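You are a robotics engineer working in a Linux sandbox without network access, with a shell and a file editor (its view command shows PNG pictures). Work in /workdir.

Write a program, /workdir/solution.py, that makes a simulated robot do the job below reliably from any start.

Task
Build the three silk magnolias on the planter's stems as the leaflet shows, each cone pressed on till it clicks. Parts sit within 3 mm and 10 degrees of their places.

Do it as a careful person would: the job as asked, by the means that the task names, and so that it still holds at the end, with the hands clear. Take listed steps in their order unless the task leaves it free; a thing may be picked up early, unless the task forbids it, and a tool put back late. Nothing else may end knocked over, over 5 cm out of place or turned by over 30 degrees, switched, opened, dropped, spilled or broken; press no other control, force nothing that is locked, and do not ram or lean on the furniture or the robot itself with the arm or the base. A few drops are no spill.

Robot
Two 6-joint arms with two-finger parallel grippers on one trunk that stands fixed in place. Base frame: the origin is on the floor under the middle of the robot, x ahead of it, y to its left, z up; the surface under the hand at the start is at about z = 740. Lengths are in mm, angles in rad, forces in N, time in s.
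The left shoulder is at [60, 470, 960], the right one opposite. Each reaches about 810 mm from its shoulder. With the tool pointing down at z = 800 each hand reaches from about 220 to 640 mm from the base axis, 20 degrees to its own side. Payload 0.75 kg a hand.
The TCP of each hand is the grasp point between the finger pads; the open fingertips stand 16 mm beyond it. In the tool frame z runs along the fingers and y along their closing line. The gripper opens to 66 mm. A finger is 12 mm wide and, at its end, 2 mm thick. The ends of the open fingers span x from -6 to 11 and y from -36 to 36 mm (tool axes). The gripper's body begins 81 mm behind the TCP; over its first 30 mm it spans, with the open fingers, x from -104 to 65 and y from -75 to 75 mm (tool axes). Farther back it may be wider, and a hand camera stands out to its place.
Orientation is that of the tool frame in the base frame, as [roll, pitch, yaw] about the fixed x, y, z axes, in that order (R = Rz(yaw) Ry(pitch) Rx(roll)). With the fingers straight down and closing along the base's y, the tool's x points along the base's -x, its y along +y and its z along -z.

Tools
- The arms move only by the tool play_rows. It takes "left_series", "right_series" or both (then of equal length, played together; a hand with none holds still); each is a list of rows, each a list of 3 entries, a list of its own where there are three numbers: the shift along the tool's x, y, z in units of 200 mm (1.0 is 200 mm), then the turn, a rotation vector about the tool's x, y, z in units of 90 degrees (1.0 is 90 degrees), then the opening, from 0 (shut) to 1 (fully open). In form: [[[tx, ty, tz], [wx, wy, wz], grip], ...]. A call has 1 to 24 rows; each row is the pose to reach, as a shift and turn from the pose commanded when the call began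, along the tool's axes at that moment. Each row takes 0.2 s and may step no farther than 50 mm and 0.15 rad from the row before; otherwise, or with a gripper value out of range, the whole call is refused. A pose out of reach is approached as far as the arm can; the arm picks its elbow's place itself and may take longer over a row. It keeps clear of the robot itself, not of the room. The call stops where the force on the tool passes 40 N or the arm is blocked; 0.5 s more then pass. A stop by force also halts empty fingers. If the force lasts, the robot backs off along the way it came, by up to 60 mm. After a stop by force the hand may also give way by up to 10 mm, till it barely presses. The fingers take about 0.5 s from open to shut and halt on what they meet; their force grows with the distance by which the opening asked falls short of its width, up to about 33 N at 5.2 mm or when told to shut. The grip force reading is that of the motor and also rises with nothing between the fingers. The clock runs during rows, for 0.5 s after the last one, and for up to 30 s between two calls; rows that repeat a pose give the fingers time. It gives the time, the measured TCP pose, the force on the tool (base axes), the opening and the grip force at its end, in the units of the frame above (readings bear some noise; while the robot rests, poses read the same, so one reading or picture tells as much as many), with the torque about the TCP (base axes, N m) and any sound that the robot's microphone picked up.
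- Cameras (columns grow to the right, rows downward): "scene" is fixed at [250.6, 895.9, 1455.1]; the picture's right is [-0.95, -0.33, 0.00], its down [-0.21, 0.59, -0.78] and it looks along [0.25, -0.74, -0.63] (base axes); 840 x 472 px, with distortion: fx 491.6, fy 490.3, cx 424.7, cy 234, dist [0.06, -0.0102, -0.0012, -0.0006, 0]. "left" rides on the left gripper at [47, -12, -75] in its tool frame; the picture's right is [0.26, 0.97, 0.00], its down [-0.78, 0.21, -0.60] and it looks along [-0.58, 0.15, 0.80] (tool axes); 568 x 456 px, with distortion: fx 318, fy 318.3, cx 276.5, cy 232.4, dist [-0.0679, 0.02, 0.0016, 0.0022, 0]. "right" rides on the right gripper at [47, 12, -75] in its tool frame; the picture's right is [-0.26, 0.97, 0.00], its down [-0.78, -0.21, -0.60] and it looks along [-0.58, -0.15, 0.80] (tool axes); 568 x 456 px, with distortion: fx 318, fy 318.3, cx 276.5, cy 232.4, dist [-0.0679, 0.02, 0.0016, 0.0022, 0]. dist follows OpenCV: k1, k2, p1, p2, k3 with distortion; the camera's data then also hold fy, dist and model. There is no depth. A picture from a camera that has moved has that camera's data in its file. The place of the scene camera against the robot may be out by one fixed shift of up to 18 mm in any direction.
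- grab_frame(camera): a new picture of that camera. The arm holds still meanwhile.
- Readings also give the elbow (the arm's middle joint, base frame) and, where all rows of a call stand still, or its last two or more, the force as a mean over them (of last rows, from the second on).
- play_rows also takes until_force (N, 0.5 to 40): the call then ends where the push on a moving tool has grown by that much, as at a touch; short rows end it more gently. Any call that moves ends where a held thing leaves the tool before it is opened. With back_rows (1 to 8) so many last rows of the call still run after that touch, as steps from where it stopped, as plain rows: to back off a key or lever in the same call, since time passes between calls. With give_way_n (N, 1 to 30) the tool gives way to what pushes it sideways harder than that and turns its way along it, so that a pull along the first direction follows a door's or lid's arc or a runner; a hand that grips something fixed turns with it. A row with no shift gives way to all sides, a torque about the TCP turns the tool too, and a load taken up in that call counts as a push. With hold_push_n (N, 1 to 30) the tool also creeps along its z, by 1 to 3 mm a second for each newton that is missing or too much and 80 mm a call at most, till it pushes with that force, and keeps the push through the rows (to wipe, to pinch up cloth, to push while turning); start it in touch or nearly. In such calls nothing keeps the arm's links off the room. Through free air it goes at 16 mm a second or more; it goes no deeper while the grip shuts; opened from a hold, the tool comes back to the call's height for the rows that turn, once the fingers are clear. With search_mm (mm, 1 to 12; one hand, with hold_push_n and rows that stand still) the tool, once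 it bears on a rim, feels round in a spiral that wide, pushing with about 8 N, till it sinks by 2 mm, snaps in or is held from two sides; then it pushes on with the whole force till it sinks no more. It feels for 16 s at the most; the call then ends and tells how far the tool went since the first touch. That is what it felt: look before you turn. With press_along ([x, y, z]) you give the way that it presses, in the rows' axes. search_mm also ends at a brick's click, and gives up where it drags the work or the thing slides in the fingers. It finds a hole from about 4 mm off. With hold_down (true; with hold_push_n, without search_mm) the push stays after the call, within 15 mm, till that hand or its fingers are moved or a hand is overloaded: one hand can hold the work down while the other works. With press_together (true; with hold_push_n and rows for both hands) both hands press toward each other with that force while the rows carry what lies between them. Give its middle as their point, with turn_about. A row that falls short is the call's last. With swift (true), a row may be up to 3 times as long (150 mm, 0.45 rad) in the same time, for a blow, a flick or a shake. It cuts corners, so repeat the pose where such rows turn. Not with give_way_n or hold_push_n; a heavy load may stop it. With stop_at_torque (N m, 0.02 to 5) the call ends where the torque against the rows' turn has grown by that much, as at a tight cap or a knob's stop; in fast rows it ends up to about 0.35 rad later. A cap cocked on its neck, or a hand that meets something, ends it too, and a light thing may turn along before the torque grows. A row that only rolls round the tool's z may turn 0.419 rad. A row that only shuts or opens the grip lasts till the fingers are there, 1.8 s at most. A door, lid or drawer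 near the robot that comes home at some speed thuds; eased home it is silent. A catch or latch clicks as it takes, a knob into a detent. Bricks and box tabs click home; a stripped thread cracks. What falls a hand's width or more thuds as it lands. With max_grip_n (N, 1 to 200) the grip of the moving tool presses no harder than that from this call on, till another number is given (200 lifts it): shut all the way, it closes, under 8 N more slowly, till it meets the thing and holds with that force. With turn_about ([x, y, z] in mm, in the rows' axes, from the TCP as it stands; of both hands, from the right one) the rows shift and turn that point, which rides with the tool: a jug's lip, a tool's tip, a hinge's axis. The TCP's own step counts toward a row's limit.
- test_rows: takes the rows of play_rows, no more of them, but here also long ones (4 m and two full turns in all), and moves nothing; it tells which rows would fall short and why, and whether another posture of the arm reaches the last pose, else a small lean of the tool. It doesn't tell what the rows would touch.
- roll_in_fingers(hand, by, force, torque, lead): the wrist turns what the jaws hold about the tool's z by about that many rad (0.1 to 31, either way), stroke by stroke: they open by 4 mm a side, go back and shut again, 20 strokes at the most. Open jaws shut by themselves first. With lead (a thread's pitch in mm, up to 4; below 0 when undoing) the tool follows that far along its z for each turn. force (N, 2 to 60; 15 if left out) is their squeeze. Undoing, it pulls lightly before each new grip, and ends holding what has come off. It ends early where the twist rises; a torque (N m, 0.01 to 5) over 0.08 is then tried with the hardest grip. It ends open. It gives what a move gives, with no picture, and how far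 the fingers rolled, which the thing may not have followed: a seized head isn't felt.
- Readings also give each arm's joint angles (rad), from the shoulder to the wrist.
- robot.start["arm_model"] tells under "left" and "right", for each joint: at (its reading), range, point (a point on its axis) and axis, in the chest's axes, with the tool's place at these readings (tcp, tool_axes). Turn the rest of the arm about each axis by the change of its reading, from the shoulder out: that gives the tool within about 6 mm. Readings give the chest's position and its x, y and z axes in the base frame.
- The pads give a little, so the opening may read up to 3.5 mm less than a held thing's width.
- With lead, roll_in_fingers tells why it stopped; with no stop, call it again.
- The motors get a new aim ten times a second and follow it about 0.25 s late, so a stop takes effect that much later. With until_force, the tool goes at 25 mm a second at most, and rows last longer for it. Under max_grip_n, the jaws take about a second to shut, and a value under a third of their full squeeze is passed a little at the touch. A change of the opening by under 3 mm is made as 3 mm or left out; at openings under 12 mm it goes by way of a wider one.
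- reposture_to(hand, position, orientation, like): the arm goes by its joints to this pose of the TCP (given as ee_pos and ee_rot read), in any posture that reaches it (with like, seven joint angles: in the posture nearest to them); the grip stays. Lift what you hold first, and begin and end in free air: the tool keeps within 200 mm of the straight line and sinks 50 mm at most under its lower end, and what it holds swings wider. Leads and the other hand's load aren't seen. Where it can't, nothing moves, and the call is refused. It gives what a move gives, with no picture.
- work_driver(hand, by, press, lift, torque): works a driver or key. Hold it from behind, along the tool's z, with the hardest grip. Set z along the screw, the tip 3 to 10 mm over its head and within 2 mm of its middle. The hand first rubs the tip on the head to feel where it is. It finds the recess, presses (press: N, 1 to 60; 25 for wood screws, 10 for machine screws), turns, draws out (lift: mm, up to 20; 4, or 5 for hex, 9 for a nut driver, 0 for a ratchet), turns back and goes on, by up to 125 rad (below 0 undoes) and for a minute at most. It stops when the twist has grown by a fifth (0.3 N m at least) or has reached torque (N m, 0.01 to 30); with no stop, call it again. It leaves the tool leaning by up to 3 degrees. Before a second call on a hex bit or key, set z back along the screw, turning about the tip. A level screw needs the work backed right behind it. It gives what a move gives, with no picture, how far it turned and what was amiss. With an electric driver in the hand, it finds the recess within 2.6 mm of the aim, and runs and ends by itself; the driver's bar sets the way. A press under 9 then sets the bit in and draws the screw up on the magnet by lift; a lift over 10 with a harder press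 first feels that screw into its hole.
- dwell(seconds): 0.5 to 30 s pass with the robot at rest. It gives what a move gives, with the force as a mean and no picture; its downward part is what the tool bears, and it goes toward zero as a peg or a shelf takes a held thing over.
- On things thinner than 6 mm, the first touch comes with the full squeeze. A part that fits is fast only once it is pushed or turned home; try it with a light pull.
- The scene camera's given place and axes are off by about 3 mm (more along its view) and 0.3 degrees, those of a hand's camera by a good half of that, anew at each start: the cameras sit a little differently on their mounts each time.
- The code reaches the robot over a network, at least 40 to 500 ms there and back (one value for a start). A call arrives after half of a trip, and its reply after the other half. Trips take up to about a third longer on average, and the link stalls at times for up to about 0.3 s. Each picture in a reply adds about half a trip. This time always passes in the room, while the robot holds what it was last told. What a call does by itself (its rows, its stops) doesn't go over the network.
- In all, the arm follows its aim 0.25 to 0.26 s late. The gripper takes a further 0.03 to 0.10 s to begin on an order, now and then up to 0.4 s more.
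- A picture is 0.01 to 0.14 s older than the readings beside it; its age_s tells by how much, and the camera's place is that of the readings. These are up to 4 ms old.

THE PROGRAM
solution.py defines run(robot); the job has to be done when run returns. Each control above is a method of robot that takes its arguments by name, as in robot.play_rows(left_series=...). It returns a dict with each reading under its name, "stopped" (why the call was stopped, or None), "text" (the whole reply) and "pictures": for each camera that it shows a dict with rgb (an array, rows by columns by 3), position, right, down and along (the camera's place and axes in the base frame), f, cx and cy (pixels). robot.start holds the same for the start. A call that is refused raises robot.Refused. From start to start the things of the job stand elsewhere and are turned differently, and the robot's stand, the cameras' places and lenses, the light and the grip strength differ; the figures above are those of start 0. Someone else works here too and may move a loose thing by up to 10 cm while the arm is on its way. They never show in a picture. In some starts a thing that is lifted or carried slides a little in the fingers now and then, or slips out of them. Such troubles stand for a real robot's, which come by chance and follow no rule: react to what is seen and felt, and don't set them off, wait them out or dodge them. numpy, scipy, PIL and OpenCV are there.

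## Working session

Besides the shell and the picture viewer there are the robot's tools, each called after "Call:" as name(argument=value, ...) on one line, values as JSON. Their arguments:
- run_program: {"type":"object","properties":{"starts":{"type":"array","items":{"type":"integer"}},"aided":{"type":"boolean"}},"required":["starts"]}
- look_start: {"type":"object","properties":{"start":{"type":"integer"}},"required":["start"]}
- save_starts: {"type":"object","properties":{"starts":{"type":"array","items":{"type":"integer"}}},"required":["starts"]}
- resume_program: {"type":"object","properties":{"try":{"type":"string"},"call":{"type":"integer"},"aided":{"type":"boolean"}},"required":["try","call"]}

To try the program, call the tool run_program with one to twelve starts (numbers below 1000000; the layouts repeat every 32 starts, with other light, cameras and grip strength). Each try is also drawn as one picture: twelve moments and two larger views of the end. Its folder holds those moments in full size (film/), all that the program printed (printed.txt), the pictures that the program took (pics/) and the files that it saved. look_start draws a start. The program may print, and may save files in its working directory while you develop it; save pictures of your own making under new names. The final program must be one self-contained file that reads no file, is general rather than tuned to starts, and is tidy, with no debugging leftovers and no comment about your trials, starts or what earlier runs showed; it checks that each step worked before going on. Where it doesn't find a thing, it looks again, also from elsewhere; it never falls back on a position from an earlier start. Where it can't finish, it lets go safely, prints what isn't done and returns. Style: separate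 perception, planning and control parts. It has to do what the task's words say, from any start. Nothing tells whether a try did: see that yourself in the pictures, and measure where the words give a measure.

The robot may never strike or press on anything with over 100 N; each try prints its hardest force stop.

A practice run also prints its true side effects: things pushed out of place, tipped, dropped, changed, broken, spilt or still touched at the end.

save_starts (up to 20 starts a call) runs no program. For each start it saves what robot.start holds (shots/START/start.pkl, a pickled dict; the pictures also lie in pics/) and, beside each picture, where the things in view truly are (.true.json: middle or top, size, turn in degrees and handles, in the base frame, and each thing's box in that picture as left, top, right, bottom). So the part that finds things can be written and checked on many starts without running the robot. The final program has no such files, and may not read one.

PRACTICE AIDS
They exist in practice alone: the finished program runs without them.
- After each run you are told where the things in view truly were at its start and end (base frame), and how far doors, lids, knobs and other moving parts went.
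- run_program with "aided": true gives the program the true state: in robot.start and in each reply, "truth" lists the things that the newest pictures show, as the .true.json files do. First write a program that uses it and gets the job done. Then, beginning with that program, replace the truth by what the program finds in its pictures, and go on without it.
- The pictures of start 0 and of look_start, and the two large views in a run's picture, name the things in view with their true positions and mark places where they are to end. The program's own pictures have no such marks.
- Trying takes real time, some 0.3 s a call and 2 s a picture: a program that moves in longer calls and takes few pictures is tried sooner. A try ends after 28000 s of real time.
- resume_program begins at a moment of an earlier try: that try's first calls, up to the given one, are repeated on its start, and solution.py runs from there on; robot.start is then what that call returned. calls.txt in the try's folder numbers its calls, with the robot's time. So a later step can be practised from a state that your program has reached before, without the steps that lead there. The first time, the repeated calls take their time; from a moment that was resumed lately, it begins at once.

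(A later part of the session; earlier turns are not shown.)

```bash
cd /workdir; cat src/35_calibrate.py src/40_scene.py src/50_room.py src/52_moves.py
```

```text
# =============================================================================
# Perception: calibrating the arms on the holes that they see
# =============================================================================

def adjust(mounts, groups, tolerance=0.5):
    """Fits the arms' errors so that all sightings in a group meet in one point over the table."""
    holes = [hole for group in groups for hole in group]
    index = np.repeat(np.arange(len(groups)), [len(group) for group in groups])
    points = np.array([np.mean([hole.place for hole in group], axis=0) for group in groups])
    readings = np.array([hole.view.reading for hole in holes])
    rays = np.array([hole.view.camera.ray(hole.pixel) @ hole.view.camera.axes for hole in holes])
    owned = [np.array([hole.view.mount is mount for hole in holes]) for mount in mounts]
    size = len(Mount.LEEWAY)
    leeway = np.r_[np.tile(Mount.LEEWAY, len(mounts)), np.full(2 * len(groups), 100.0)]

    def misses(shift=0.0):
        local = np.zeros((len(holes), 3))
        for mount, own in zip(mounts, owned):
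            origins, axes = mount.camera_pose(readings[own])
            local[own] = turn(np.swapaxes(axes, 1, 2), points[index[own]] + shift - origins)
        return 318 * (local[:, :2] / local[:, 2:] - rays[:, :2] / rays[:, 2:])

    for _ in range(3):
        miss = misses()
        slopes = np.zeros((len(holes), 2, len(leeway)))
        for k in range(size * len(mounts)):
            errors = mounts[k // size].errors
            errors[k % size] += 1e-3 * leeway[k]
            slopes[:, :, k] = (misses() - miss) * 1e3
            errors[k % size] -= 1e-3 * leeway[k]
        for k in range(2):
            columns = size * len(mounts) + 2 * index + k
            slopes[np.arange(len(holes)), :, columns] = (misses(0.1 * np.eye(3)[k]) - miss) * 1e3
        weights = 12 / tolerance / (1 + (miss ** 2).sum(1) / tolerance ** 2)
        values = np.r_[np.ravel([mount.errors for mount in mounts]), np.zeros(2 * len(groups))] / leeway
        slopes, weights = slopes.reshape(-1, len(leeway)), np.repeat(weights, 2)
        step = -leeway * np.linalg.solve((slopes.T * weights) @ slopes + np.eye(len(leeway)),
                                         (slopes.T * weights) @ miss.ravel() + values)
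        for k, mount in enumerate(mounts):
            mount.errors += step[k * size:(k + 1) * size]
        points[:, :2] += step[size * len(mounts):].reshape(-1, 2)
    return np.linalg.norm(misses(), axis=1)


def calibrate(mounts, sightings):
    """Calibrates the arms, trusting ever closer agreement between the sightings."""
    for gate, tolerance in ((45, 12), (35, 6), (25, 3), (12, 1.5), (8, 0.7), (6, 0.4)):
        misses = adjust(mounts, group_holes(sightings.holes, gate), tolerance)
        for view in sightings.views:
            view.locate()
    return misses


# =============================================================================
# Perception: the whole scene
# =============================================================================

class Ground:
    """Where the table is bare, and how high whatever else there is may stand."""

    STEP = 5.0
    CLUTTER = 25.0      # the height granted to unknown things
    SLOPE = 2.5         # of the leaflet, which leans back from its lower edge

    def __init__(self):
        self.grid = level_grid(WORK_LOW, WORK_HIGH, self.STEP, TABLE)
        self.wood = np.zeros(self.grid.shape[:2], bool)
        self.known = self.wood.copy()
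        self.unseen = np.ones(self.wood.shape)      # how much a place wants another look
        self._derive()

    def add_view(self, view, planter):
        tints, eye = view.tints(self.grid), view.camera.origin
        self.wood |= ndimage.binary_opening(is_wood(tints) & (unit(eye - self.grid)[..., 2] > 0.45), np.ones((4, 4)))
        self.unseen[np.isfinite(tints[0]) & good_sight(eye, self.grid) & planter.shows(eye, self.grid)] *= 0.35
        self._derive()

    def doubt(self, place, radius, weight):
        """Asks for another look round a place."""
        near = np.linalg.norm((self.grid - place)[..., :2], axis=-1) < radius
        self.unseen[near] = np.maximum(self.unseen[near], weight)

    def wanted_points(self):
        """Points all over the table, and how much each wants another look."""
        on_table = (ndimage.distance_transform_edt(~self.wood) * self.STEP < 55) & (self.height < TABLE + 100)
        weights = cv2.blur(self.unseen * np.where(on_table, 1.0, 0.02), (5, 5))
        return self.grid[2::5, 2::5].reshape(-1, 3), weights[2::5, 2::5].ravel()

    def add_blocks(self, blocks):
        """Notes that the table is hidden by known things only round these blocks."""
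        self.known |= nearest_block(self.grid, blocks) < 15
        self._derive()

    def _derive(self):
        foreign = ndimage.binary_opening(np.pad(~(self.wood | self.known), 3, "edge"), np.ones((3, 3)))
        foreign = foreign[3:-3, 3:-3]
        self.level = ~foreign & ndimage.binary_fill_holes(ndimage.binary_closing(self.wood, np.ones((3, 3))))
        flanked = (self.wood.cumsum(1) > 0) & (self.wood[:, ::-1].cumsum(1)[:, ::-1] > 0)
        behind = foreign & (flanked | ~self.wood.any(1, keepdims=True)) & (self.grid[..., 0] > 640)
        behind[-1] = True
        labels, _ = ndimage.label(ndimage.binary_opening(np.pad(behind, 6, "edge"), np.ones((7, 7)))[6:-6, 6:-6])
        leaflet = np.isin(labels, labels[-1][labels[-1] > 0])
        rise = self.SLOPE * self.STEP * np.cumsum(leaflet, axis=0)
        self.height = TABLE + ndimage.maximum_filter(np.maximum(self.CLUTTER * foreign, rise), 3)

    def cells(self, points):
        index = np.round((points[..., :2] - WORK_LOW) / self.STEP).astype(int)
        return tuple(np.moveaxis(np.clip(index, 0, np.array(self.wood.shape) - 1), -1, 0))


def block_distance(x, y, block):
    """Level distances to an upright block with round corners, which is given as
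    (x, y, yaw, half length, half width, corner radius, top)."""
    at_x, at_y, yaw, length, width, radius, _ = map(float, block)
    dx, dy, c, s = x - at_x, y - at_y, float(np.cos(yaw)), float(np.sin(yaw))
    along, across = np.maximum(abs(dx * c + dy * s) - length, 0), np.maximum(abs(dy * c - dx * s) - width, 0)
    return np.sqrt(along ** 2 + across ** 2) - radius


def nearest_block(points, blocks):
    """Level distances from points to the nearest of some blocks."""
    x, y = (points[..., k].astype(np.float32) for k in range(2))
    return np.min([block_distance(x, y, block) for block in blocks], axis=0)


def part_block(part):
    radius = {LEAF: 16.5, CONE: 8.0}.get(part.kind, part.kind.radius)
    top = part.middle[2] + 12 if part.kind is CONE else part.origin[2] + part.kind.height
    return (*part.middle[:2], part.yaw, part.kind.radius - radius, 0.0, radius, top)


def box_block(pose):
    return (*pose, *Planter.BOX[:2], 0.0, TABLE + Planter.BOX[2])


def planter_blocks(planter, without_stem=None):
    blocks = [box_block(planter.pose)]
    for stem in STEMS:
        if stem:
            bend = planter.collar(stem) - 22 * stem * planter.axes[:, 0]
            blocks.append((*bend[:2], planter.pose[2], 22.0, 0.0, 4.0, TABLE + 95))
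        if stem != without_stem:
            blocks.append((*planter.tip(stem)[:2], 0.0, 0.0, 0.0, 8.0, planter.tip(stem)[2]))
            blocks.extend(part_block(part) for part in planter.parts(stem))
    return blocks


@dataclass
class Scene:
    """Where everything is, as far as the pictures have shown."""
    planter: Planter = None
    loose: list = field(default_factory=list)       # the parts that lie about
    ground: Ground = field(default_factory=Ground)

    def blocks(self, without_part=None, without_stem=None):
        return ([part_block(part) for part in self.loose if part is not without_part]
                + (planter_blocks(self.planter, without_stem) if self.planter else []))

    def missing(self):
        """How many parts of each sort are still wanted and not known to lie anywhere."""
        return (Counter(part.sort for stem in STEMS for part in self.planter.wanted(stem))
                - Counter(part.sort for part in self.loose))

    def forget(self, part):
        self.loose.remove(part)
        self.ground.doubt(part.middle, 130, 10.0)

    def forget_gone(self, view, but=None):
        """Forgets the parts at whose places a picture shows the bare table."""
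        for part in list(self.loose):
            if part is not but and good_sight(view.camera.origin, part.middle) and is_gone(view, part):
                self.forget(part)

    def note_parts(self, seen):
        """Brings the list of loose parts up to date with the parts that have just been seen."""
        def distance(a, b):
            return np.linalg.norm(a.middle - b.middle)

        for part in seen:
            twins = [old for old in self.loose if distance(old, part) < 12]
            stale = [old for old in self.loose if old.sort == part.sort and distance(old, part) < 130
                     and all(distance(old, other) >= 12 for other in seen)]
            if twins:
                if twins[0].sort == part.sort:
                    twins[0].origin, twins[0].axes = part.origin, part.axes
            elif self.missing()[part.sort]:
                self.loose.append(part)
            elif stale:
                self.loose[self.loose.index(min(stale, key=lambda old: distance(old, part)))] = part
        self.ground.add_blocks(self.blocks())


# =============================================================================
# Planning: room for the arm
# =============================================================================

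# Balls that cover the hand, as (x, y, z, radius) in tool axes; a finger's y counts from its inner face.
FINGER_BALLS = np.array([[-3.5, 1, 14, 3.5], [3.5, 1, 14, 3.5], [-2, 4, 4, 6], [4, 4, 4, 6], [0, 7, -10, 9],
                         [7, 7, -10, 9], [4, 12, -28, 14], [14, 12, -28, 14], [8, 18, -50, 20],
                         [22, 18, -50, 20], [10, 22, -70, 24]])
BODY_BALLS = np.array([[50, 14, -84, 29], [0, 52, -102, 30], [0, 20, -102, 30], [-45, 5, -105, 28],
                       [-82, 3, -102, 27], [-98, 15, -87, 12], [-98, 15, -117, 12], [-75, 15, -87, 12],
                       [0, 8, -145, 45], [0, 3, -200, 44]])
FOREARM_RADIUS = 38.0


class Room:
    """Tells how far the arm stays from everything."""

    AMPLE = 30.0

    def __init__(self, scene, without_part=None, without_stem=None):
        self.blocks = np.array(scene.blocks(without_part, without_stem) or [[0.0] * 7])
        self.ground = scene.ground

    def clearance(self, chain, q, opening, load=None):
        """The least gap, up to AMPLE, for each posture in q (n, 6); `load` adds balls in tool axes."""
        half = np.concatenate([FINGER_BALLS + [0, opening / 2, 0, 0], BODY_BALLS])
        balls = np.concatenate([half, half * [1, -1, 1, 1]] + ([] if load is None else [load]))
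        elbow, wrist, position, axes = chain.links(q)
        forearm = wrist[:, None] + (elbow - wrist)[:, None] * np.linspace(0.15, 0.75, 5)[:, None]
        centres = np.concatenate([position[:, None] + balls[:, :3] @ np.swapaxes(axes, 1, 2), forearm], 1)
        radii = np.r_[balls[:, 3], [FOREARM_RADIUS] * 5]
        bottoms = centres[..., 2] - radii
        fingertips = np.r_[balls[:, 2] > 0, [False] * 5]
        gaps = bottoms - self.ground.height[self.ground.cells(centres)] + 20 * fingertips
        gaps = np.minimum(gaps, self.AMPLE).ravel()

        order = np.argsort(bottoms.ravel())
        x, y, z = (centres[..., k].ravel()[order].astype(np.float32) for k in range(3))
        bottoms, radii = bottoms.ravel()[order], radii[order % len(radii)]
        for block in self.blocks.tolist():
            low = np.searchsorted(bottoms, block[6] + self.AMPLE)
            span = sum(block[3:6]) + radii.max() + self.AMPLE
            near = np.flatnonzero((abs(x[:low] - block[0]) < span) & (abs(y[:low] - block[1]) < span))
            if len(near):
                beside = np.maximum(block_distance(x[near], y[near], block), 0)
                distances = np.sqrt(beside ** 2 + np.maximum(z[near] - block[6], 0) ** 2) - radii[near]
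                gaps[order[near]] = np.minimum(gaps[order[near]], distances)
        return gaps.reshape(len(q), -1).min(1)


def find_route(chain, room, start, goal, opening, load=None):
    """Postures that lead from start to goal, straight in joint space, well clear of everything."""
    def detours(q):
        position, axes = chain.forward(q)
        back = unit((chain.shoulder - position) * [1, 1, 0])
        options = np.array([chain.inverse(position + back * retreat + UP * max(height - position[2], 0), axes)
                            for retreat in (0, 60, 160) for height in (0, 900, 1010, 1050)])
        return np.unique(options[joint_margin(options) > -0.03], axis=0)

    def travel(a, b):
        return abs((b - a) * [600, 600, 400, 150, 200, 120]).max(-1)

    def leg(a, b):
        steps = np.linspace(a, b, int(travel(a, b) / 14) + 2)
        return room.clearance(chain, steps, opening, load), np.linspace(0, travel(a, b), len(steps))

    def end_leg(end, via):
        """Near its ends a route may be as tight as the end itself."""
        gaps, run = leg(end, via)
        return (gaps - np.minimum(gaps[0] - 2 + growth * run, wanted)).min()

    for wanted, growth in ((22.0, 0.1), (10.0, 0.1), (3.0, 0.05), (0.0, 0.0)):
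        outs, ins = ([via for via in [end, *detours(end)] if end_leg(end, via) >= 0] for end in (start, goal))
        pairs = sorted(((a, b) for a in outs for b in ins),
                       key=lambda ab: travel(start, ab[0]) + travel(*ab) + travel(ab[1], goal))
        for a, b in pairs:
            gaps, run = leg(a, b)
            needed = np.minimum(np.minimum(gaps[0] + growth * run, gaps[-1] + growth * run[::-1]) - 2, wanted)
            if (gaps >= needed).all():
                route = [start, a, b, goal]
                return [q for last, q in zip(route, route[1:]) if travel(last, q) > 1] or [goal]
    return None


# =============================================================================
# Planning: how to take a part and bring it to its stem
# =============================================================================

AZIMUTHS = deg(np.arange(0, 360, 5.0))
TILTS = deg(np.arange(-50, 46, 5.0))
HOVER = 55.0        # of the hand over a part on the table
PIN_HOVER = 18.0    # of a held part over a pin's tip


def grasp_pose(part, azimuth, tilt):
    """The tool pose(s) for taking a part, with the hand's azimuth counted from the part's yaw."""
    axes = hand_axes(part.yaw + azimuth, tilt)
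    rise = part.kind.tips + 6 * (abs(np.sin(tilt)) + np.cos(tilt))
    floor = part.middle[2] - (8 if part.kind is CONE else part.kind.hub / 2)
    point = np.array([*part.middle[:2], floor]) + UP * np.asarray(rise)[..., None]
    return point - axes @ PAD, axes


def opening_for(kind):
    return kind.width + (11.0 if kind is CONE else 8.0)


def stem_axes(kind, azimuth):
    """A part's axes on a stem, for a hand of this azimuth that took it along its yaw."""
    return rot_z(azimuth + np.pi) if kind is CONE else rot_z(azimuth)


def cheapest(costs):
    return np.unravel_index(np.argmin(costs), costs.shape)


@dataclass
class Move:
    """One arm takes a part and brings it to a stem, or to a spot on the table."""
    part: Part
    side: str
    azimuth: float          # of the hand as it takes the part, counted from the part's yaw
    tilt: float
    goal: Part              # the part as it is to end
    stem: int = None
    cost: float = 0.0

    def distances(self):
        """How many grid steps each grasp (side, tilt, azimuth) lies from that of this move."""
        steps = np.maximum(abs(TILTS - self.tilt)[:, None], abs(wrap(AZIMUTHS - self.azimuth))) / deg(5)
        return np.array([steps if side == self.side else steps + np.inf for side in SIDES])


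class Planner:
    """Searches hand poses on a grid of arms, tilts and azimuths, for one state of the scene."""

    RELAY_COST = 4.0

    def __init__(self, scene, chains):
        self.scene, self.chains = scene, chains
        self.table_costs, self.stem_costs = cache(self.table_costs), cache(self.stem_costs)

    def supposing(self, **changes):
        """The planner for a changed scene."""
        return Planner(replace(self.scene, **changes), self.chains)

    def when_due(self, kind):
        """The planner for the time when the flowers have grown to this layer."""
        layer, planter = LAYERS.index(kind), self.scene.planter
        return self.supposing(planter=Planter(planter.pose, {
            stem: max(count, layer + abs(stem)) for stem, count in planter.layers.items()}))

    def pose_costs(self, room, opening, positions, axes, rises):
        """The cost (side, ...) of hand poses that must be good at each of the rises."""
        costs = np.full((len(SIDES),) + positions.shape[:-1], np.inf)
        for side, out in zip(SIDES, costs):
            chain = self.chains[side]
            q = np.array([chain.inverse(positions + UP * rise, axes) for rise in rises])
            margin = joint_margin(q).min(0)
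            usable = (margin > 0) & (np.ptp(q, axis=0).max(-1) < 1.0)
            if usable.any():
                gap = np.min([room.clearance(chain, level[usable], opening) for level in q], axis=0)
                out[usable] = np.where(gap > 0, 4 * np.exp(-np.maximum(gap, 0) / 5) + 0.4 * abs(q[0][usable][:, 3])
                                       + 1.5 * np.exp(-margin[usable] / 0.08), np.inf)
        return costs

    def table_costs(self, part, room=None):
        """The cost (side, tilt, azimuth from the part's yaw) of taking or leaving a lying part."""
        positions, axes = grasp_pose(part, *np.meshgrid(AZIMUTHS, TILTS))
        costs = self.pose_costs(room or Room(self.scene, part), opening_for(part.kind), positions, axes, (0.0, HOVER))
        if part.kind is CONE:
            costs += np.where(abs(wrap(AZIMUTHS, np.pi)) < deg(16), 20 * np.sin(AZIMUTHS) ** 2, np.inf)
        return costs + (TILTS[:, None] / deg(40)) ** 4 + sum(4.0 * (move.distances() < 3.5) for move in part.mishaps)

    def stem_costs(self, kind, stem):
        """The cost (side, tilt on the table, azimuth from the planter's yaw) of threading a part.

        The camera is to be on top there, looking down the part's hole."""
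        planter, part = self.scene.planter, Part.lying(kind, False, (0.0, 0.0), 0.0)
        seat = planter.place(stem, kind).origin
        azimuths, tilts = np.meshgrid(AZIMUTHS, TILTS)
        if kind is CONE:
            costs = np.where(tilts < deg(-32), ((tilts + deg(46)) / deg(8)) ** 2, np.inf)
        else:
            costs = np.where(tilts > deg(12), ((tilts - deg(28)) / deg(14)) ** 2, np.inf)
        costs, usable = np.array([costs] * len(SIDES)), np.isfinite(costs)
        hold = Hold.of(part, *grasp_pose(part, 0 * azimuths[usable], tilts[usable]))
        positions, axes = hold.hand_pose(seat, stem_axes(kind, planter.pose[2] + azimuths[usable]))
        lift = planter.tip(stem)[2] - seat[2] + PIN_HOVER
        costs[:, usable] += self.pose_costs(Room(self.scene, without_stem=stem), opening_for(kind), positions, axes, (0.0, lift))
        return costs

    def last_leg(self, part, stem):
        """The cost (side, tilt, azimuth from the part's yaw) of going on to a stem from each grasp,
        and the index of the hand's azimuth at the stem."""
        count = len(AZIMUTHS)
        shifts = (np.arange(count)[:, None] + np.arange(0, count, count // (part.kind.lobes or count))) % count
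        options = self.stem_costs(part.kind, stem)[..., shifts]
        if part.kind is CONE:
            options[:, :, 1:] = np.inf
        return options.min(-1), shifts[np.arange(count), options.argmin(-1)]

    def direct(self, part, stem):
        """The move that brings a part to a stem in one go, or None."""
        onward, arrival = self.last_leg(part, stem)
        costs = self.table_costs(part) + onward
        best = side, tilt, azimuth = cheapest(costs)
        if np.isinf(costs[best]):
            return None
        planter = self.scene.planter
        goal = planter.place(stem, part.kind)
        goal.axes = stem_axes(part.kind, planter.pose[2] + AZIMUTHS[arrival[best]] - AZIMUTHS[azimuth])
        return Move(part, SIDES[side], AZIMUTHS[azimuth], TILTS[tilt], goal, stem, costs[best])

    def free_spots(self, part, shunned):
        """Places on the bare table, and for each the room that the part has there at each yaw."""
        ground, kind = self.scene.ground, part.kind
        spots = level_grid((290, -340), (640, 470), 15.0, TABLE).reshape(-1, 3)
        radius = 16.5 if kind is LEAF else kind.radius
        offsets = heading(AZIMUTHS[::3, None]) * np.linspace(-1, 1, 5)[:, None] * (kind.radius - radius)
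        discs = spots[:, None, None] + offsets
        gaps = nearest_block(discs, [*self.scene.blocks(part), *shunned])
        inland = ndimage.distance_transform_edt(ground.level)[ground.cells(discs)] * ground.STEP
        gaps = np.minimum(gaps, inland - 10).min(-1).repeat(3, axis=1) - radius
        usable = gaps.max(1) > 10
        return spots[usable], gaps[usable]

    def relay(self, part, stem=None, shunned=(), taking=None):
        """The move that lays a part where it can be taken when it is due and, if a stem is given,
        from where it can be brought to that stem; or None. `taking` gives the grasps' costs."""
        taking = self.table_costs(part) if taking is None else taking
        onward = np.zeros_like(taking) if stem is None else self.last_leg(part, stem)[0]
        spots, gaps = self.free_spots(part, shunned)
        if np.isinf(taking.min()) or np.isinf(onward.min()) or not len(spots):
            return None

        def strain(costs):
            reach = np.array([np.linalg.norm((spots - SHOULDER[side])[:, :2], axis=1) for side in SIDES])
            return (costs.min((1, 2))[:, None] + (np.maximum(reach - 560, 0) / 80) ** 2).min(0)

        promise = (strain(taking) + strain(onward) + 4 * np.exp(-gaps.max(1) / 25)
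                   + np.linalg.norm(spots - part.middle, axis=1) / 500)
        room, count = Room(self.when_due(part.kind).scene, part), len(AZIMUTHS)
        turned = (np.arange(count)[:, None] + np.arange(count)) % count
        best = None
        for attempt in range(40):
            k = np.argmin(promise)
            if np.isinf(promise[k]) or (best and attempt >= 8):
                break
            promise[np.linalg.norm(spots - spots[k], axis=1) < 25] = np.inf
            there = self.table_costs(Part.lying(part.kind, part.pink, spots[k], 0.0), room)[..., turned]
            first, second = there + taking[:, :, None], there + onward[:, :, None]
            costs = (first.min((0, 1, 3)) + second.min((0, 1, 3)) + self.RELAY_COST * (1 + part.relays)
                     + np.where(gaps[k] > 10, 4 * np.exp(-gaps[k] / 15), np.inf))
            yaw = np.argmin(costs)
            if costs[yaw] < (best.cost if best else np.inf):
                side, tilt, azimuth = cheapest(first[:, :, yaw])
                goal = Part.lying(part.kind, part.pink, spots[k], AZIMUTHS[yaw])
                best = Move(part, SIDES[side], AZIMUTHS[azimuth], TILTS[tilt], goal, None, costs[yaw])
        return best

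    def set_down(self, move):
        """The move that lays down the part which was taken for another move; or None."""
        return self.relay(move.part, taking=np.where(move.distances() < 0.5, 0.0, np.inf))

    def move_for(self, part, stem):
        """The next move on a part's way to a stem, or None."""
        direct = self.direct(part, stem)
        if direct and direct.cost < 7:
            return direct
        return min(filter(None, (direct, self.relay(part, stem))), key=lambda move: move.cost, default=None)

    def make_room(self, part, plan):
        """The move that takes away whichever other part keeps plan(planner) from finding a move; or None."""
        loose = self.scene.loose
        if not plan(self.supposing(loose=[part])):
            return None
        for blocker in sorted(loose, key=lambda other: np.linalg.norm(other.middle - part.middle))[1:]:
            others = [other for other in loose if other is not blocker]
            freed = plan(self.supposing(loose=others))
            if freed:
                shunned = [(*at.middle[:2], 0, 0, 0, at.kind.radius + 35, 0) for at in (part, freed.goal, blocker)]
                move = self.relay(blocker, shunned=shunned)
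                if move and plan(self.supposing(loose=others + [move.goal])):
                    return move
        return None
```

```bash
cd /workdir; cat src/54_strategy.py src/56_lookouts.py src/60_arm.py
```

```text
# =============================================================================
# Planning: what to do next
# =============================================================================

@dataclass
class Shift:
    """One arm takes the planter by its middle pin and slides it to a pose where all is in reach."""
    side: str
    axes: np.ndarray        # the hand's, as it takes hold
    pose: np.ndarray
    swept: list             # the blocks that the box passes through
    blockers: list          # the parts that lie in its way

    DEPTH = 11.0            # of the grip under the pin's tip
    HOVER = 35.0


class Strategy:
    """Follows the leaflet layer by layer, and first clears up whatever would hinder that."""

    def __init__(self, scene, chains):
        self.scene, self.planner = scene, Planner(scene, chains)
        self.alone = self.planner.supposing(loose=[])       # as if a part had no neighbours

    def next_step(self, may_shift):
        """The next Move or Shift, or None if nothing more can be done."""
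        return ((may_shift and self.rearrangement(6.0)) or self.rescue() or self.assembly()
                or (may_shift and self.rearrangement(2.5)) or None)

    def wanted_parts(self):
        sorts = {part.sort for stem in STEMS for part in self.scene.planter.wanted(stem)}
        return [part for part in self.scene.loose if part.sort in sorts]

    def assembly(self):
        """The next move for the lowest layer that can go on."""
        planter, planner = self.scene.planter, self.planner
        for layer, kind in enumerate(LAYERS):
            stems = [stem for stem in STEMS if planter.layers[stem] == layer]
            pairs = [(part, stem) for stem in stems for part in self.scene.loose
                     if part.sort == planter.place(stem, kind).sort]
            costs = {pair: min(move.cost, 12) if (move := planner.direct(*pair)) else 12 for pair in pairs}

            def outlook(pair):
                """The cost of the whole layer if it begins with this pair."""
                parts, rest = list({p for p, _ in pairs} - {pair[0]}), [s for s in stems if s != pair[1]]
                return costs[pair] + min(sum(costs.get(other, 30) for other in zip(order, rest))
                                         for order in permutations(parts + [None] * len(rest), len(rest)))

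            pairs.sort(key=lambda pair: outlook(pair) + 0.1 * costs[pair])
            for group in ([pair for pair in pairs if pair[1]], [pair for pair in pairs if not pair[1]]):
                for part, stem in group:
                    if move := planner.move_for(part, stem):
                        return move
                for part, stem in group:
                    if move := planner.make_room(part, lambda other: other.move_for(part, stem)):
                        return move
        return None

    def rescue(self):
        """The move that takes a part from where the growing flowers would shut it in, or None."""
        for part in self.wanted_parts():
            now = self.alone.table_costs(part).min()
            if part.relays == 0 and self.alone.when_due(part.kind).table_costs(part).min() > now + 2.5:
                move = self.planner.relay(part) or self.planner.make_room(part, lambda other: other.relay(part))
                if move:
                    return move
        return None

    @staticmethod
    def hindrances(planner, parts):
        """What it costs to take each of the parts, and to serve each stem."""
        for part in parts:
            yield planner.table_costs(part).min()
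        for stem, kind in product(STEMS, (CONE, LEAF, STAMEN)):
            if planner.scene.planter.layers[stem] <= LAYERS.index(kind):
                yield 4 * planner.when_due(kind).stem_costs(kind, stem).min()

    def rearrangement(self, limit):
        """If a part or a stem costs more than the limit: the planter's shift, or a move that clears its way."""
        planter, parts = self.scene.planter, self.wanted_parts()
        costs = list(self.hindrances(self.alone, parts))
        if max(costs, default=0) < limit or planter.layers[0] > LAYERS.index(STAMEN):
            return None
        stuck = [part for part, cost in zip(parts, costs) if cost >= limit]
        for shift in self.shifts(stuck, limit):
            if not shift.blockers:
                return shift
            for part in shift.blockers:
                def clear(planner):
                    return planner.relay(part, shunned=[np.add(block, [0, 0, 0, 0, 0, 15, 0]) for block in shift.swept])
                if move := clear(self.planner) or self.planner.make_room(part, clear):
                    return move
        return None

    def slides(self, stuck):
        """The ways in which the planter could slide over the table: (effort, pose, swept blocks, blockers)."""
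        scene, planter = self.scene, self.scene.planter
        outline = level_grid((-150, -50), (151, 51), 10.0, 0.0).reshape(-1, 3)
        outlines = [part.middle + circle(16) * [part.kind.radius, 16 if part.kind is LEAF else part.kind.radius, 0]
                    @ rot_z(part.yaw).T for part in scene.loose]
        for length, way, twist in product(range(25, 116, 15), deg(np.arange(0, 360, 20)), deg([0, -12, 12, -24, 24])):
            if abs(twist) > length / 150:
                continue
            change = np.array([*length * heading(way)[:2], twist])
            poses = [planter.pose + change * share for share in (0.35, 0.7, 1.0, (1.0, 1.0, 0.5))]
            under = np.array([[*pose[:2], 0] + outline @ rot_z(pose[2]).T for pose in poses])
            swept = [box_block(pose) for pose in poses]
            if scene.ground.level[scene.ground.cells(under)].all():
                blockers = [part for part, rim in zip(scene.loose, outlines) if nearest_block(rim, swept).min() < 8]
                if not set(blockers) & set(stuck):
                    effort = (length / 40) ** 2 + abs(twist) / deg(12) + 2 * len(blockers)
                    yield effort, poses[2], swept, blockers

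    def shifts(self, stuck, limit):
        """The best few shifts after which nothing costs as much as the limit."""
        planter, found = self.scene.planter, []
        axes = hand_axes(*np.meshgrid(AZIMUTHS, TILTS[TILTS >= 0]))

        def grips(placed, turned):
            positions = placed.tip(0) - UP * Shift.DEPTH - turned @ PAD
            room = Room(replace(self.scene, planter=placed), without_stem=0)
            return self.planner.pose_costs(room, 20.0, positions, turned, (0.0, Shift.HOVER))

        taking = grips(planter, axes) + ((TILTS[TILTS >= 0, None] - deg(20)) / deg(20)) ** 2
        for effort, pose, swept, blockers in sorted(self.slides(stuck), key=lambda slide: slide[0]):
            if len(found) >= 3 and effort + 4 > found[0][0]:
                break
            placed, worst = Planter(pose, planter.layers), 0.0
            near = [part for part in self.wanted_parts() if part not in blockers + stuck
                    and nearest_block(part.middle, swept[2:3]) < 130]
            for cost in self.hindrances(self.alone.supposing(planter=placed), stuck + near):
                worst = max(worst, cost)
                if worst >= limit:
                    break
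            else:
                costs = taking + grips(placed, rot_z(pose[2] - planter.pose[2]) @ axes)
                best = cheapest(costs)
                if np.isfinite(costs[best]):
                    found.append((effort + 1.5 * worst, Shift(SIDES[best[0]], axes[best[1:]], pose, swept, blockers)))
                    found.sort(key=lambda pair: pair[0])
        return [shift for _, shift in found[:4]]


# =============================================================================
# Planning: where to look from
# =============================================================================

def lookout(side, reach, angle, height, azimuth, tilt):
    """A posture with the hand in the air; the angles are in degrees and count toward the other arm."""
    mirror = 1 if side == "right" else -1
    position = SHOULDER[side] * [1, 1, 0] + reach * heading(deg(mirror * angle)) + UP * height
    return Chain(SHOULDER[side]).inverse(position, hand_axes(deg(mirror * (angle + azimuth)), deg(tilt)))


REST = (300, 5, 1070, -120, -25)
# These look over an arm's half of the table with the wrist in varied postures, as calibration needs.
SURVEY = ((370, 15, 1020, -30, 40), (560, 55, 1020, -45, 40), (470, 35, 1020, -60, 30),
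          (540, 15, 1020, -75, 30), (500, 25, 1050, -90, 30), (530, 35, 1020, -135, 0),
          (550, 30, 1050, 165, -20), (510, 20, 1020, 105, 20), (590, 45, 1020, 45, 30))


class Lookouts:
    """Chooses postures from which the hand cameras see given points."""

    def __init__(self, samples):
        """Takes a picture of each hand, to know which part of it the open fingers leave free."""
        self.samples, self.postures = samples, {}
        for side in SIDES:
            q = np.array([lookout(side, *values) for values in product(
                (320, 420, 510, 590), range(-10, 75, 14), (990, 1050), range(0, 360, 30), (-10, 15, 40))])
            self.postures[side] = q[(joint_margin(q) > 0.08) & (q[:, 2] > 0.9)]

    def best(self, scene, points, weights, shunned):
        """The side and posture that show most of the weighted points from none of the shunned places,
        which points they show, and where the camera then is."""
        options = []
        for side, sample in self.samples.items():
            mount, q = sample.mount, self.postures[side]
            eyes, axes = mount.camera_pose(q - mount.offsets)
            usable = Room(scene).clearance(mount.chain, q, 66.0) > 25
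            for place in shunned:
                usable &= np.linalg.norm(eyes - place, axis=1) > 70
            q, eyes, axes = q[usable], eyes[usable, None], axes[usable]
            local = (points - eyes) @ axes
            pixels = local[..., :2] / np.maximum(local[..., 2:], 1) * sample.camera.focal + sample.camera.centre
            free = np.pad(np.isfinite(sample.image[..., 0]), 1)
            free = cv2.erode(free.astype(np.uint8), np.ones((41, 41), np.uint8)) > 0
            columns, rows = np.moveaxis(np.clip(pixels, 0, np.array(free.shape[::-1]) - 1).astype(int), -1, 0)
            seen = free[rows, columns] & good_sight(eyes, points) & scene.planter.shows(eyes, points)
            gains = (seen * unit(eyes - points)[..., 2] * (900 - np.linalg.norm(eyes - points, axis=2))) @ weights
            k = np.argmax(gains)
            options.append((gains[k], side, q[k], seen[k], eyes[k, 0]))
        return max(options, key=lambda option: option[0])[1:]


# =============================================================================
# Control: the arms
# =============================================================================

FULL_OPENING = 66.0


class Trouble(Exception):
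    """A step did not go as planned; the caller may look again and retry."""


class Stopped(Trouble):
    """The robot ended a move early."""


class JointLag:
    """Learns how far each soft joint trails its command: a sag under load plus friction."""

    SAG = np.array([0.0, -2.9, -3.0, -3.0, -3.0, 0.0]) * 1e-3       # rad per N m
    FRICTION = np.array([2.2, 6.5, 5.5, 3.2, 5.0, 3.0]) * 1e-3      # rad, without load
    FRICTION_GROWTH = np.array([0.0, 0.16, 0.22, 0.0, 0.0, 0.0])    # per N m

    def __init__(self):
        prior = np.array([1 / 1.0e-3, 1 / 2.5e-3]) ** 2
        self.normal = np.tile(np.diag(prior), (6, 1, 1))
        self.moment = prior * np.stack([self.SAG, self.FRICTION], -1)

    def _terms(self, load, direction):
        return np.stack([load, direction * (1 + self.FRICTION_GROWTH * abs(load))], -1)

    def predict(self, load, direction):
        factors = np.linalg.solve(self.normal, self.moment[..., None])[..., 0]
        return (self._terms(load, direction) * factors).sum(-1)

    def learn(self, load, direction, lag, moved):
        terms = self._terms(load, direction)
        miss = lag - self.predict(load, direction)
        weight = moved / (2e-3 ** 2 + miss ** 2)
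        self.normal += weight[:, None, None] * terms[:, :, None] * terms[:, None, :]
        self.moment += (weight * lag)[:, None] * terms


class Arm:
    """One arm, driven in true joint angles: readings plus the calibrated offsets."""

    COMPLIANCE = np.array([4.0, 2.9, 3.0, 10.0, 10.0, 10.0]) * 1e-6     # rad per N mm

    def __init__(self, robot, side):
        self.robot, self.side = robot, side
        self.mount = Mount(side, robot.start)
        self.nominal = self.mount.nominal
        self.lag = JointLag()
        self.direction = np.ones(6)     # in which each joint moved last
        self.force = np.zeros(3)        # that the hand is told to exert
        self.opening = FULL_OPENING
        self.heard = []
        self._read(robot.start)
        self.command = self.reading.copy()

    @property
    def q(self):
        return self.reading + self.mount.offsets

    @property
    def pose(self):
        return self.mount.chain.forward(self.q)

    def _read(self, reply):
        self.reply = reply
        self.reading = self.nominal.inverse(*read_pose(reply, self.side))
        self.width = reply[self.side + "_grip_width"]
        if reply.get("heard"):
            self.heard.append(reply["heard"])

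    def _call(self, name, **arguments):
        try:
            self._read(getattr(self.robot, name)(**arguments))
        except self.robot.Refused as refusal:
            raise Trouble(f"the {self.side} arm refused a move: {refusal}") from None

    def anchor(self):
        """Sets the commanded pose outright, a little above where the hand is."""
        position, axes = self.nominal.forward(self.reading)
        position = position + 15 * UP
        self._call("reposture_to", hand=self.side, position=position.tolist(),
                   orientation=Rotation.from_matrix(axes).as_euler("xyz").tolist())
        self.command = self.nominal.inverse(position, axes)

    def play(self, commands, opening=None, swift=False):
        """Sends joint commands as rows of tool poses."""
        self.opening = self.opening if opening is None else opening
        commands = self._subdivide(commands, 3 if swift else 1)
        for first in range(0, len(commands), 24):
            batch = commands[first:first + 24]
            origin, frame = self.nominal.forward(self.command)
            positions, axes = self.nominal.forward(batch)
            shifts, turns = (positions - origin) @ frame / 200, log_rot(frame.T @ axes) / (np.pi / 2)
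            rows = [[*pair, self.opening / FULL_OPENING] for pair in zip(shifts.tolist(), turns.tolist())]
            self._call("play_rows", swift=swift, **{self.side + "_series": rows})
            self.command = batch[-1]
            if self.reply["stopped"] or "out of reach" in self.reply["text"]:
                self.command, self.force = self.reading.copy(), np.zeros(3)
                raise Stopped(f"the {self.side} arm was stopped: {self.reply['stopped'] or 'out of reach'}")

    def _span(self, a, b, count=8):
        """The tool's greatest shift and turn in one of `count` equal steps between two postures."""
        positions, axes = self.nominal.forward(np.linspace(a, b, count + 1))
        return (np.linalg.norm(np.diff(positions, axis=0), axis=1).max(),
                np.linalg.norm(log_rot(np.swapaxes(axes[:-1], 1, 2) @ axes[1:]), axis=1).max())

    def _subdivide(self, commands, stretch):
        out = [self.command]
        for command in commands:
            count = 1
            while (np.divide(self._span(out[-1], command, count), stretch) > (49, 0.147)).any():
                count += 1
            out.extend(np.linspace(out[-1], command, count + 1)[1:])
        return np.array(out[1:])

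    def _preload(self, q):
        """How far the commands lead the joints for the hand to exert its force."""
        position, axes = self.mount.chain.forward(q)
        return self.COMPLIANCE * (self.force @ self.mount.chain.jacobian(q, position + axes @ PAD))

    def follow(self, path, opening=None, free=True, swift=False):
        """Moves through true joint postures, one a row, leading each joint by its lag.

        Joints that need not move keep their command, so that their friction holds them.
        Only moves in `free` air teach the lag."""
        began = turning_point = self.q
        command, commands = self.command - self._preload(began), []
        for q in path:
            moving = abs(q - turning_point) > 5e-4
            self.direction = np.where(moving, np.sign(q - turning_point), self.direction)
            turning_point = np.where(moving, q, turning_point)
            lead = self.lag.predict(self.nominal.gravity_load(q), self.direction)
            command = np.where(moving, q - self.mount.offsets + lead, command)
            commands.append(command + self._preload(q))
        self.play(commands + commands[-1:], opening, swift)
        if free:
            self.lag.learn(self.nominal.gravity_load(self.q), self.direction, self.command - self.reading,
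                           (self.q - began) * self.direction > 0.01)

    def push(self, force):
        """Has the hand exert this force (N) on what it holds, from now on."""
        before, self.force = self._preload(self.q), np.array(force, float)
        self.play([self.command + share * (self._preload(self.q) - before) for share in (0.5, 1.0, 1.0)])

    def grip(self, opening):
        self.play([self.command], opening)

    def look(self):
        picture = self.robot.grab_frame(camera=self.side)["pictures"][self.side]
        self.mount.compare(picture, *read_pose(self.reply, self.side))
        view = View(picture, self.mount, self.width)
        self.reading = view.reading
        return view

    def posture(self, position, axes):
        q = self.mount.chain.inverse(position, axes)
        if joint_margin(q) < -0.03:
            raise Trouble(f"a pose is out of the {self.side} arm's reach")
        return q

    def glide(self, postures, pace=1.0, opening=None):
        """Moves straight in joint space through the postures, easing in and out.

        It goes slowly where the elbow is nearly stretched, as friction reads as a great force there."""
        path = [self.q]
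        for goal in postures:
            start = path[-1]
            shares = np.linspace(0, 1, 41)
            stretched = np.clip(1.5 - (start + shares[1:, None] * (goal - start))[:, 2], 0, 1)
            rows = np.maximum(max(np.divide(self._span(start, goal), (55, 0.3))) * 8 * (1 + stretched),
                              abs(goal - start)[2] / 0.16 * (1 + 2 * stretched)) / pace / 40
            rows = np.r_[0, np.cumsum(rows + 1e-6)]
            count = int(np.ceil(rows[-1])) + 1
            even = np.linspace(0.4, rows[-1] - 0.4, count - 1) if rows[-1] > 1 else [rows[-1] / 2]
            path.extend(start + share * (goal - start) for share in np.interp([*even, rows[-1]], rows, shares))
        path.insert(-1, 0.2 * path[-2] + 0.8 * path[-1])
        self.follow(path[1:], opening, swift=True)

    def travel(self, room, goal, opening=None, load=None):
        """Goes to a posture by a route that is clear of everything."""
        def go(pace):
            route = find_route(self.mount.chain, room, self.q, goal, max(opening or 0, self.width), load)
            if route is None:
                raise Trouble(f"there is no clear route for the {self.side} arm")
            self.glide(route, pace, opening)

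        go(1.0 if load is None else 0.75)

    def slide(self, position, axes, step=12.0, opening=None, free=True):
        """Moves the hand along a straight line."""
        start, start_axes = self.pose
        twist = log_rot(axes @ start_axes.T)
        count = int(max(np.linalg.norm(position - start), 100 * np.linalg.norm(twist)) / step) + 1
        shares = np.r_[np.arange(1, count) / count, 1 - 0.3 / count, 1.0][:, None]
        path = self.mount.chain.inverse(start + shares * (position - start), rot_vec(shares * twist) @ start_axes)
        if (joint_margin(path).min() < min(joint_margin(self.q), 0) - 0.05
                or abs(np.diff(path, axis=0, prepend=[self.q])).max() > 0.5):
            raise Trouble(f"a line is out of the {self.side} arm's reach")
        self.follow(path, opening, free)

    def trim(self, point, target, across, height, tries):
        """Brings a point (in tool axes) onto a target by small steps.

        The wrist joints do the level part, as they step finest; the shoulder sets the height."""
        def damped(slopes, miss):
            return np.linalg.solve(slopes.T @ slopes + 100 * np.eye(len(miss)), slopes.T @ miss)

        for _ in range(tries):
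            position, axes = self.pose
            miss = target - position - axes @ point
            if np.linalg.norm(miss[:2]) < across and abs(miss[2]) < height:
                break
            slopes, step = self.mount.chain.jacobian(self.q, target - miss), np.zeros(6)
            step[3:5] = damped(slopes[:2, 3:5], miss[:2])
            if abs(miss[2] - slopes[2] @ step) > height:
                step[[1, 3, 4]] = damped(slopes[:, [1, 3, 4]], miss)
            self.follow([self.q + 0.9 * step], free=False)

    def sink(self, depth):
        """Lowers the hand by the shoulder alone, which keeps it from straying sideways."""
        step = np.eye(6)[1] * -depth / self.mount.chain.jacobian(self.q, self.pose[0])[2, 1]
        self.follow([self.q + share * step for share in (0.25, 0.5, 0.75, 1.0)], free=False)
```

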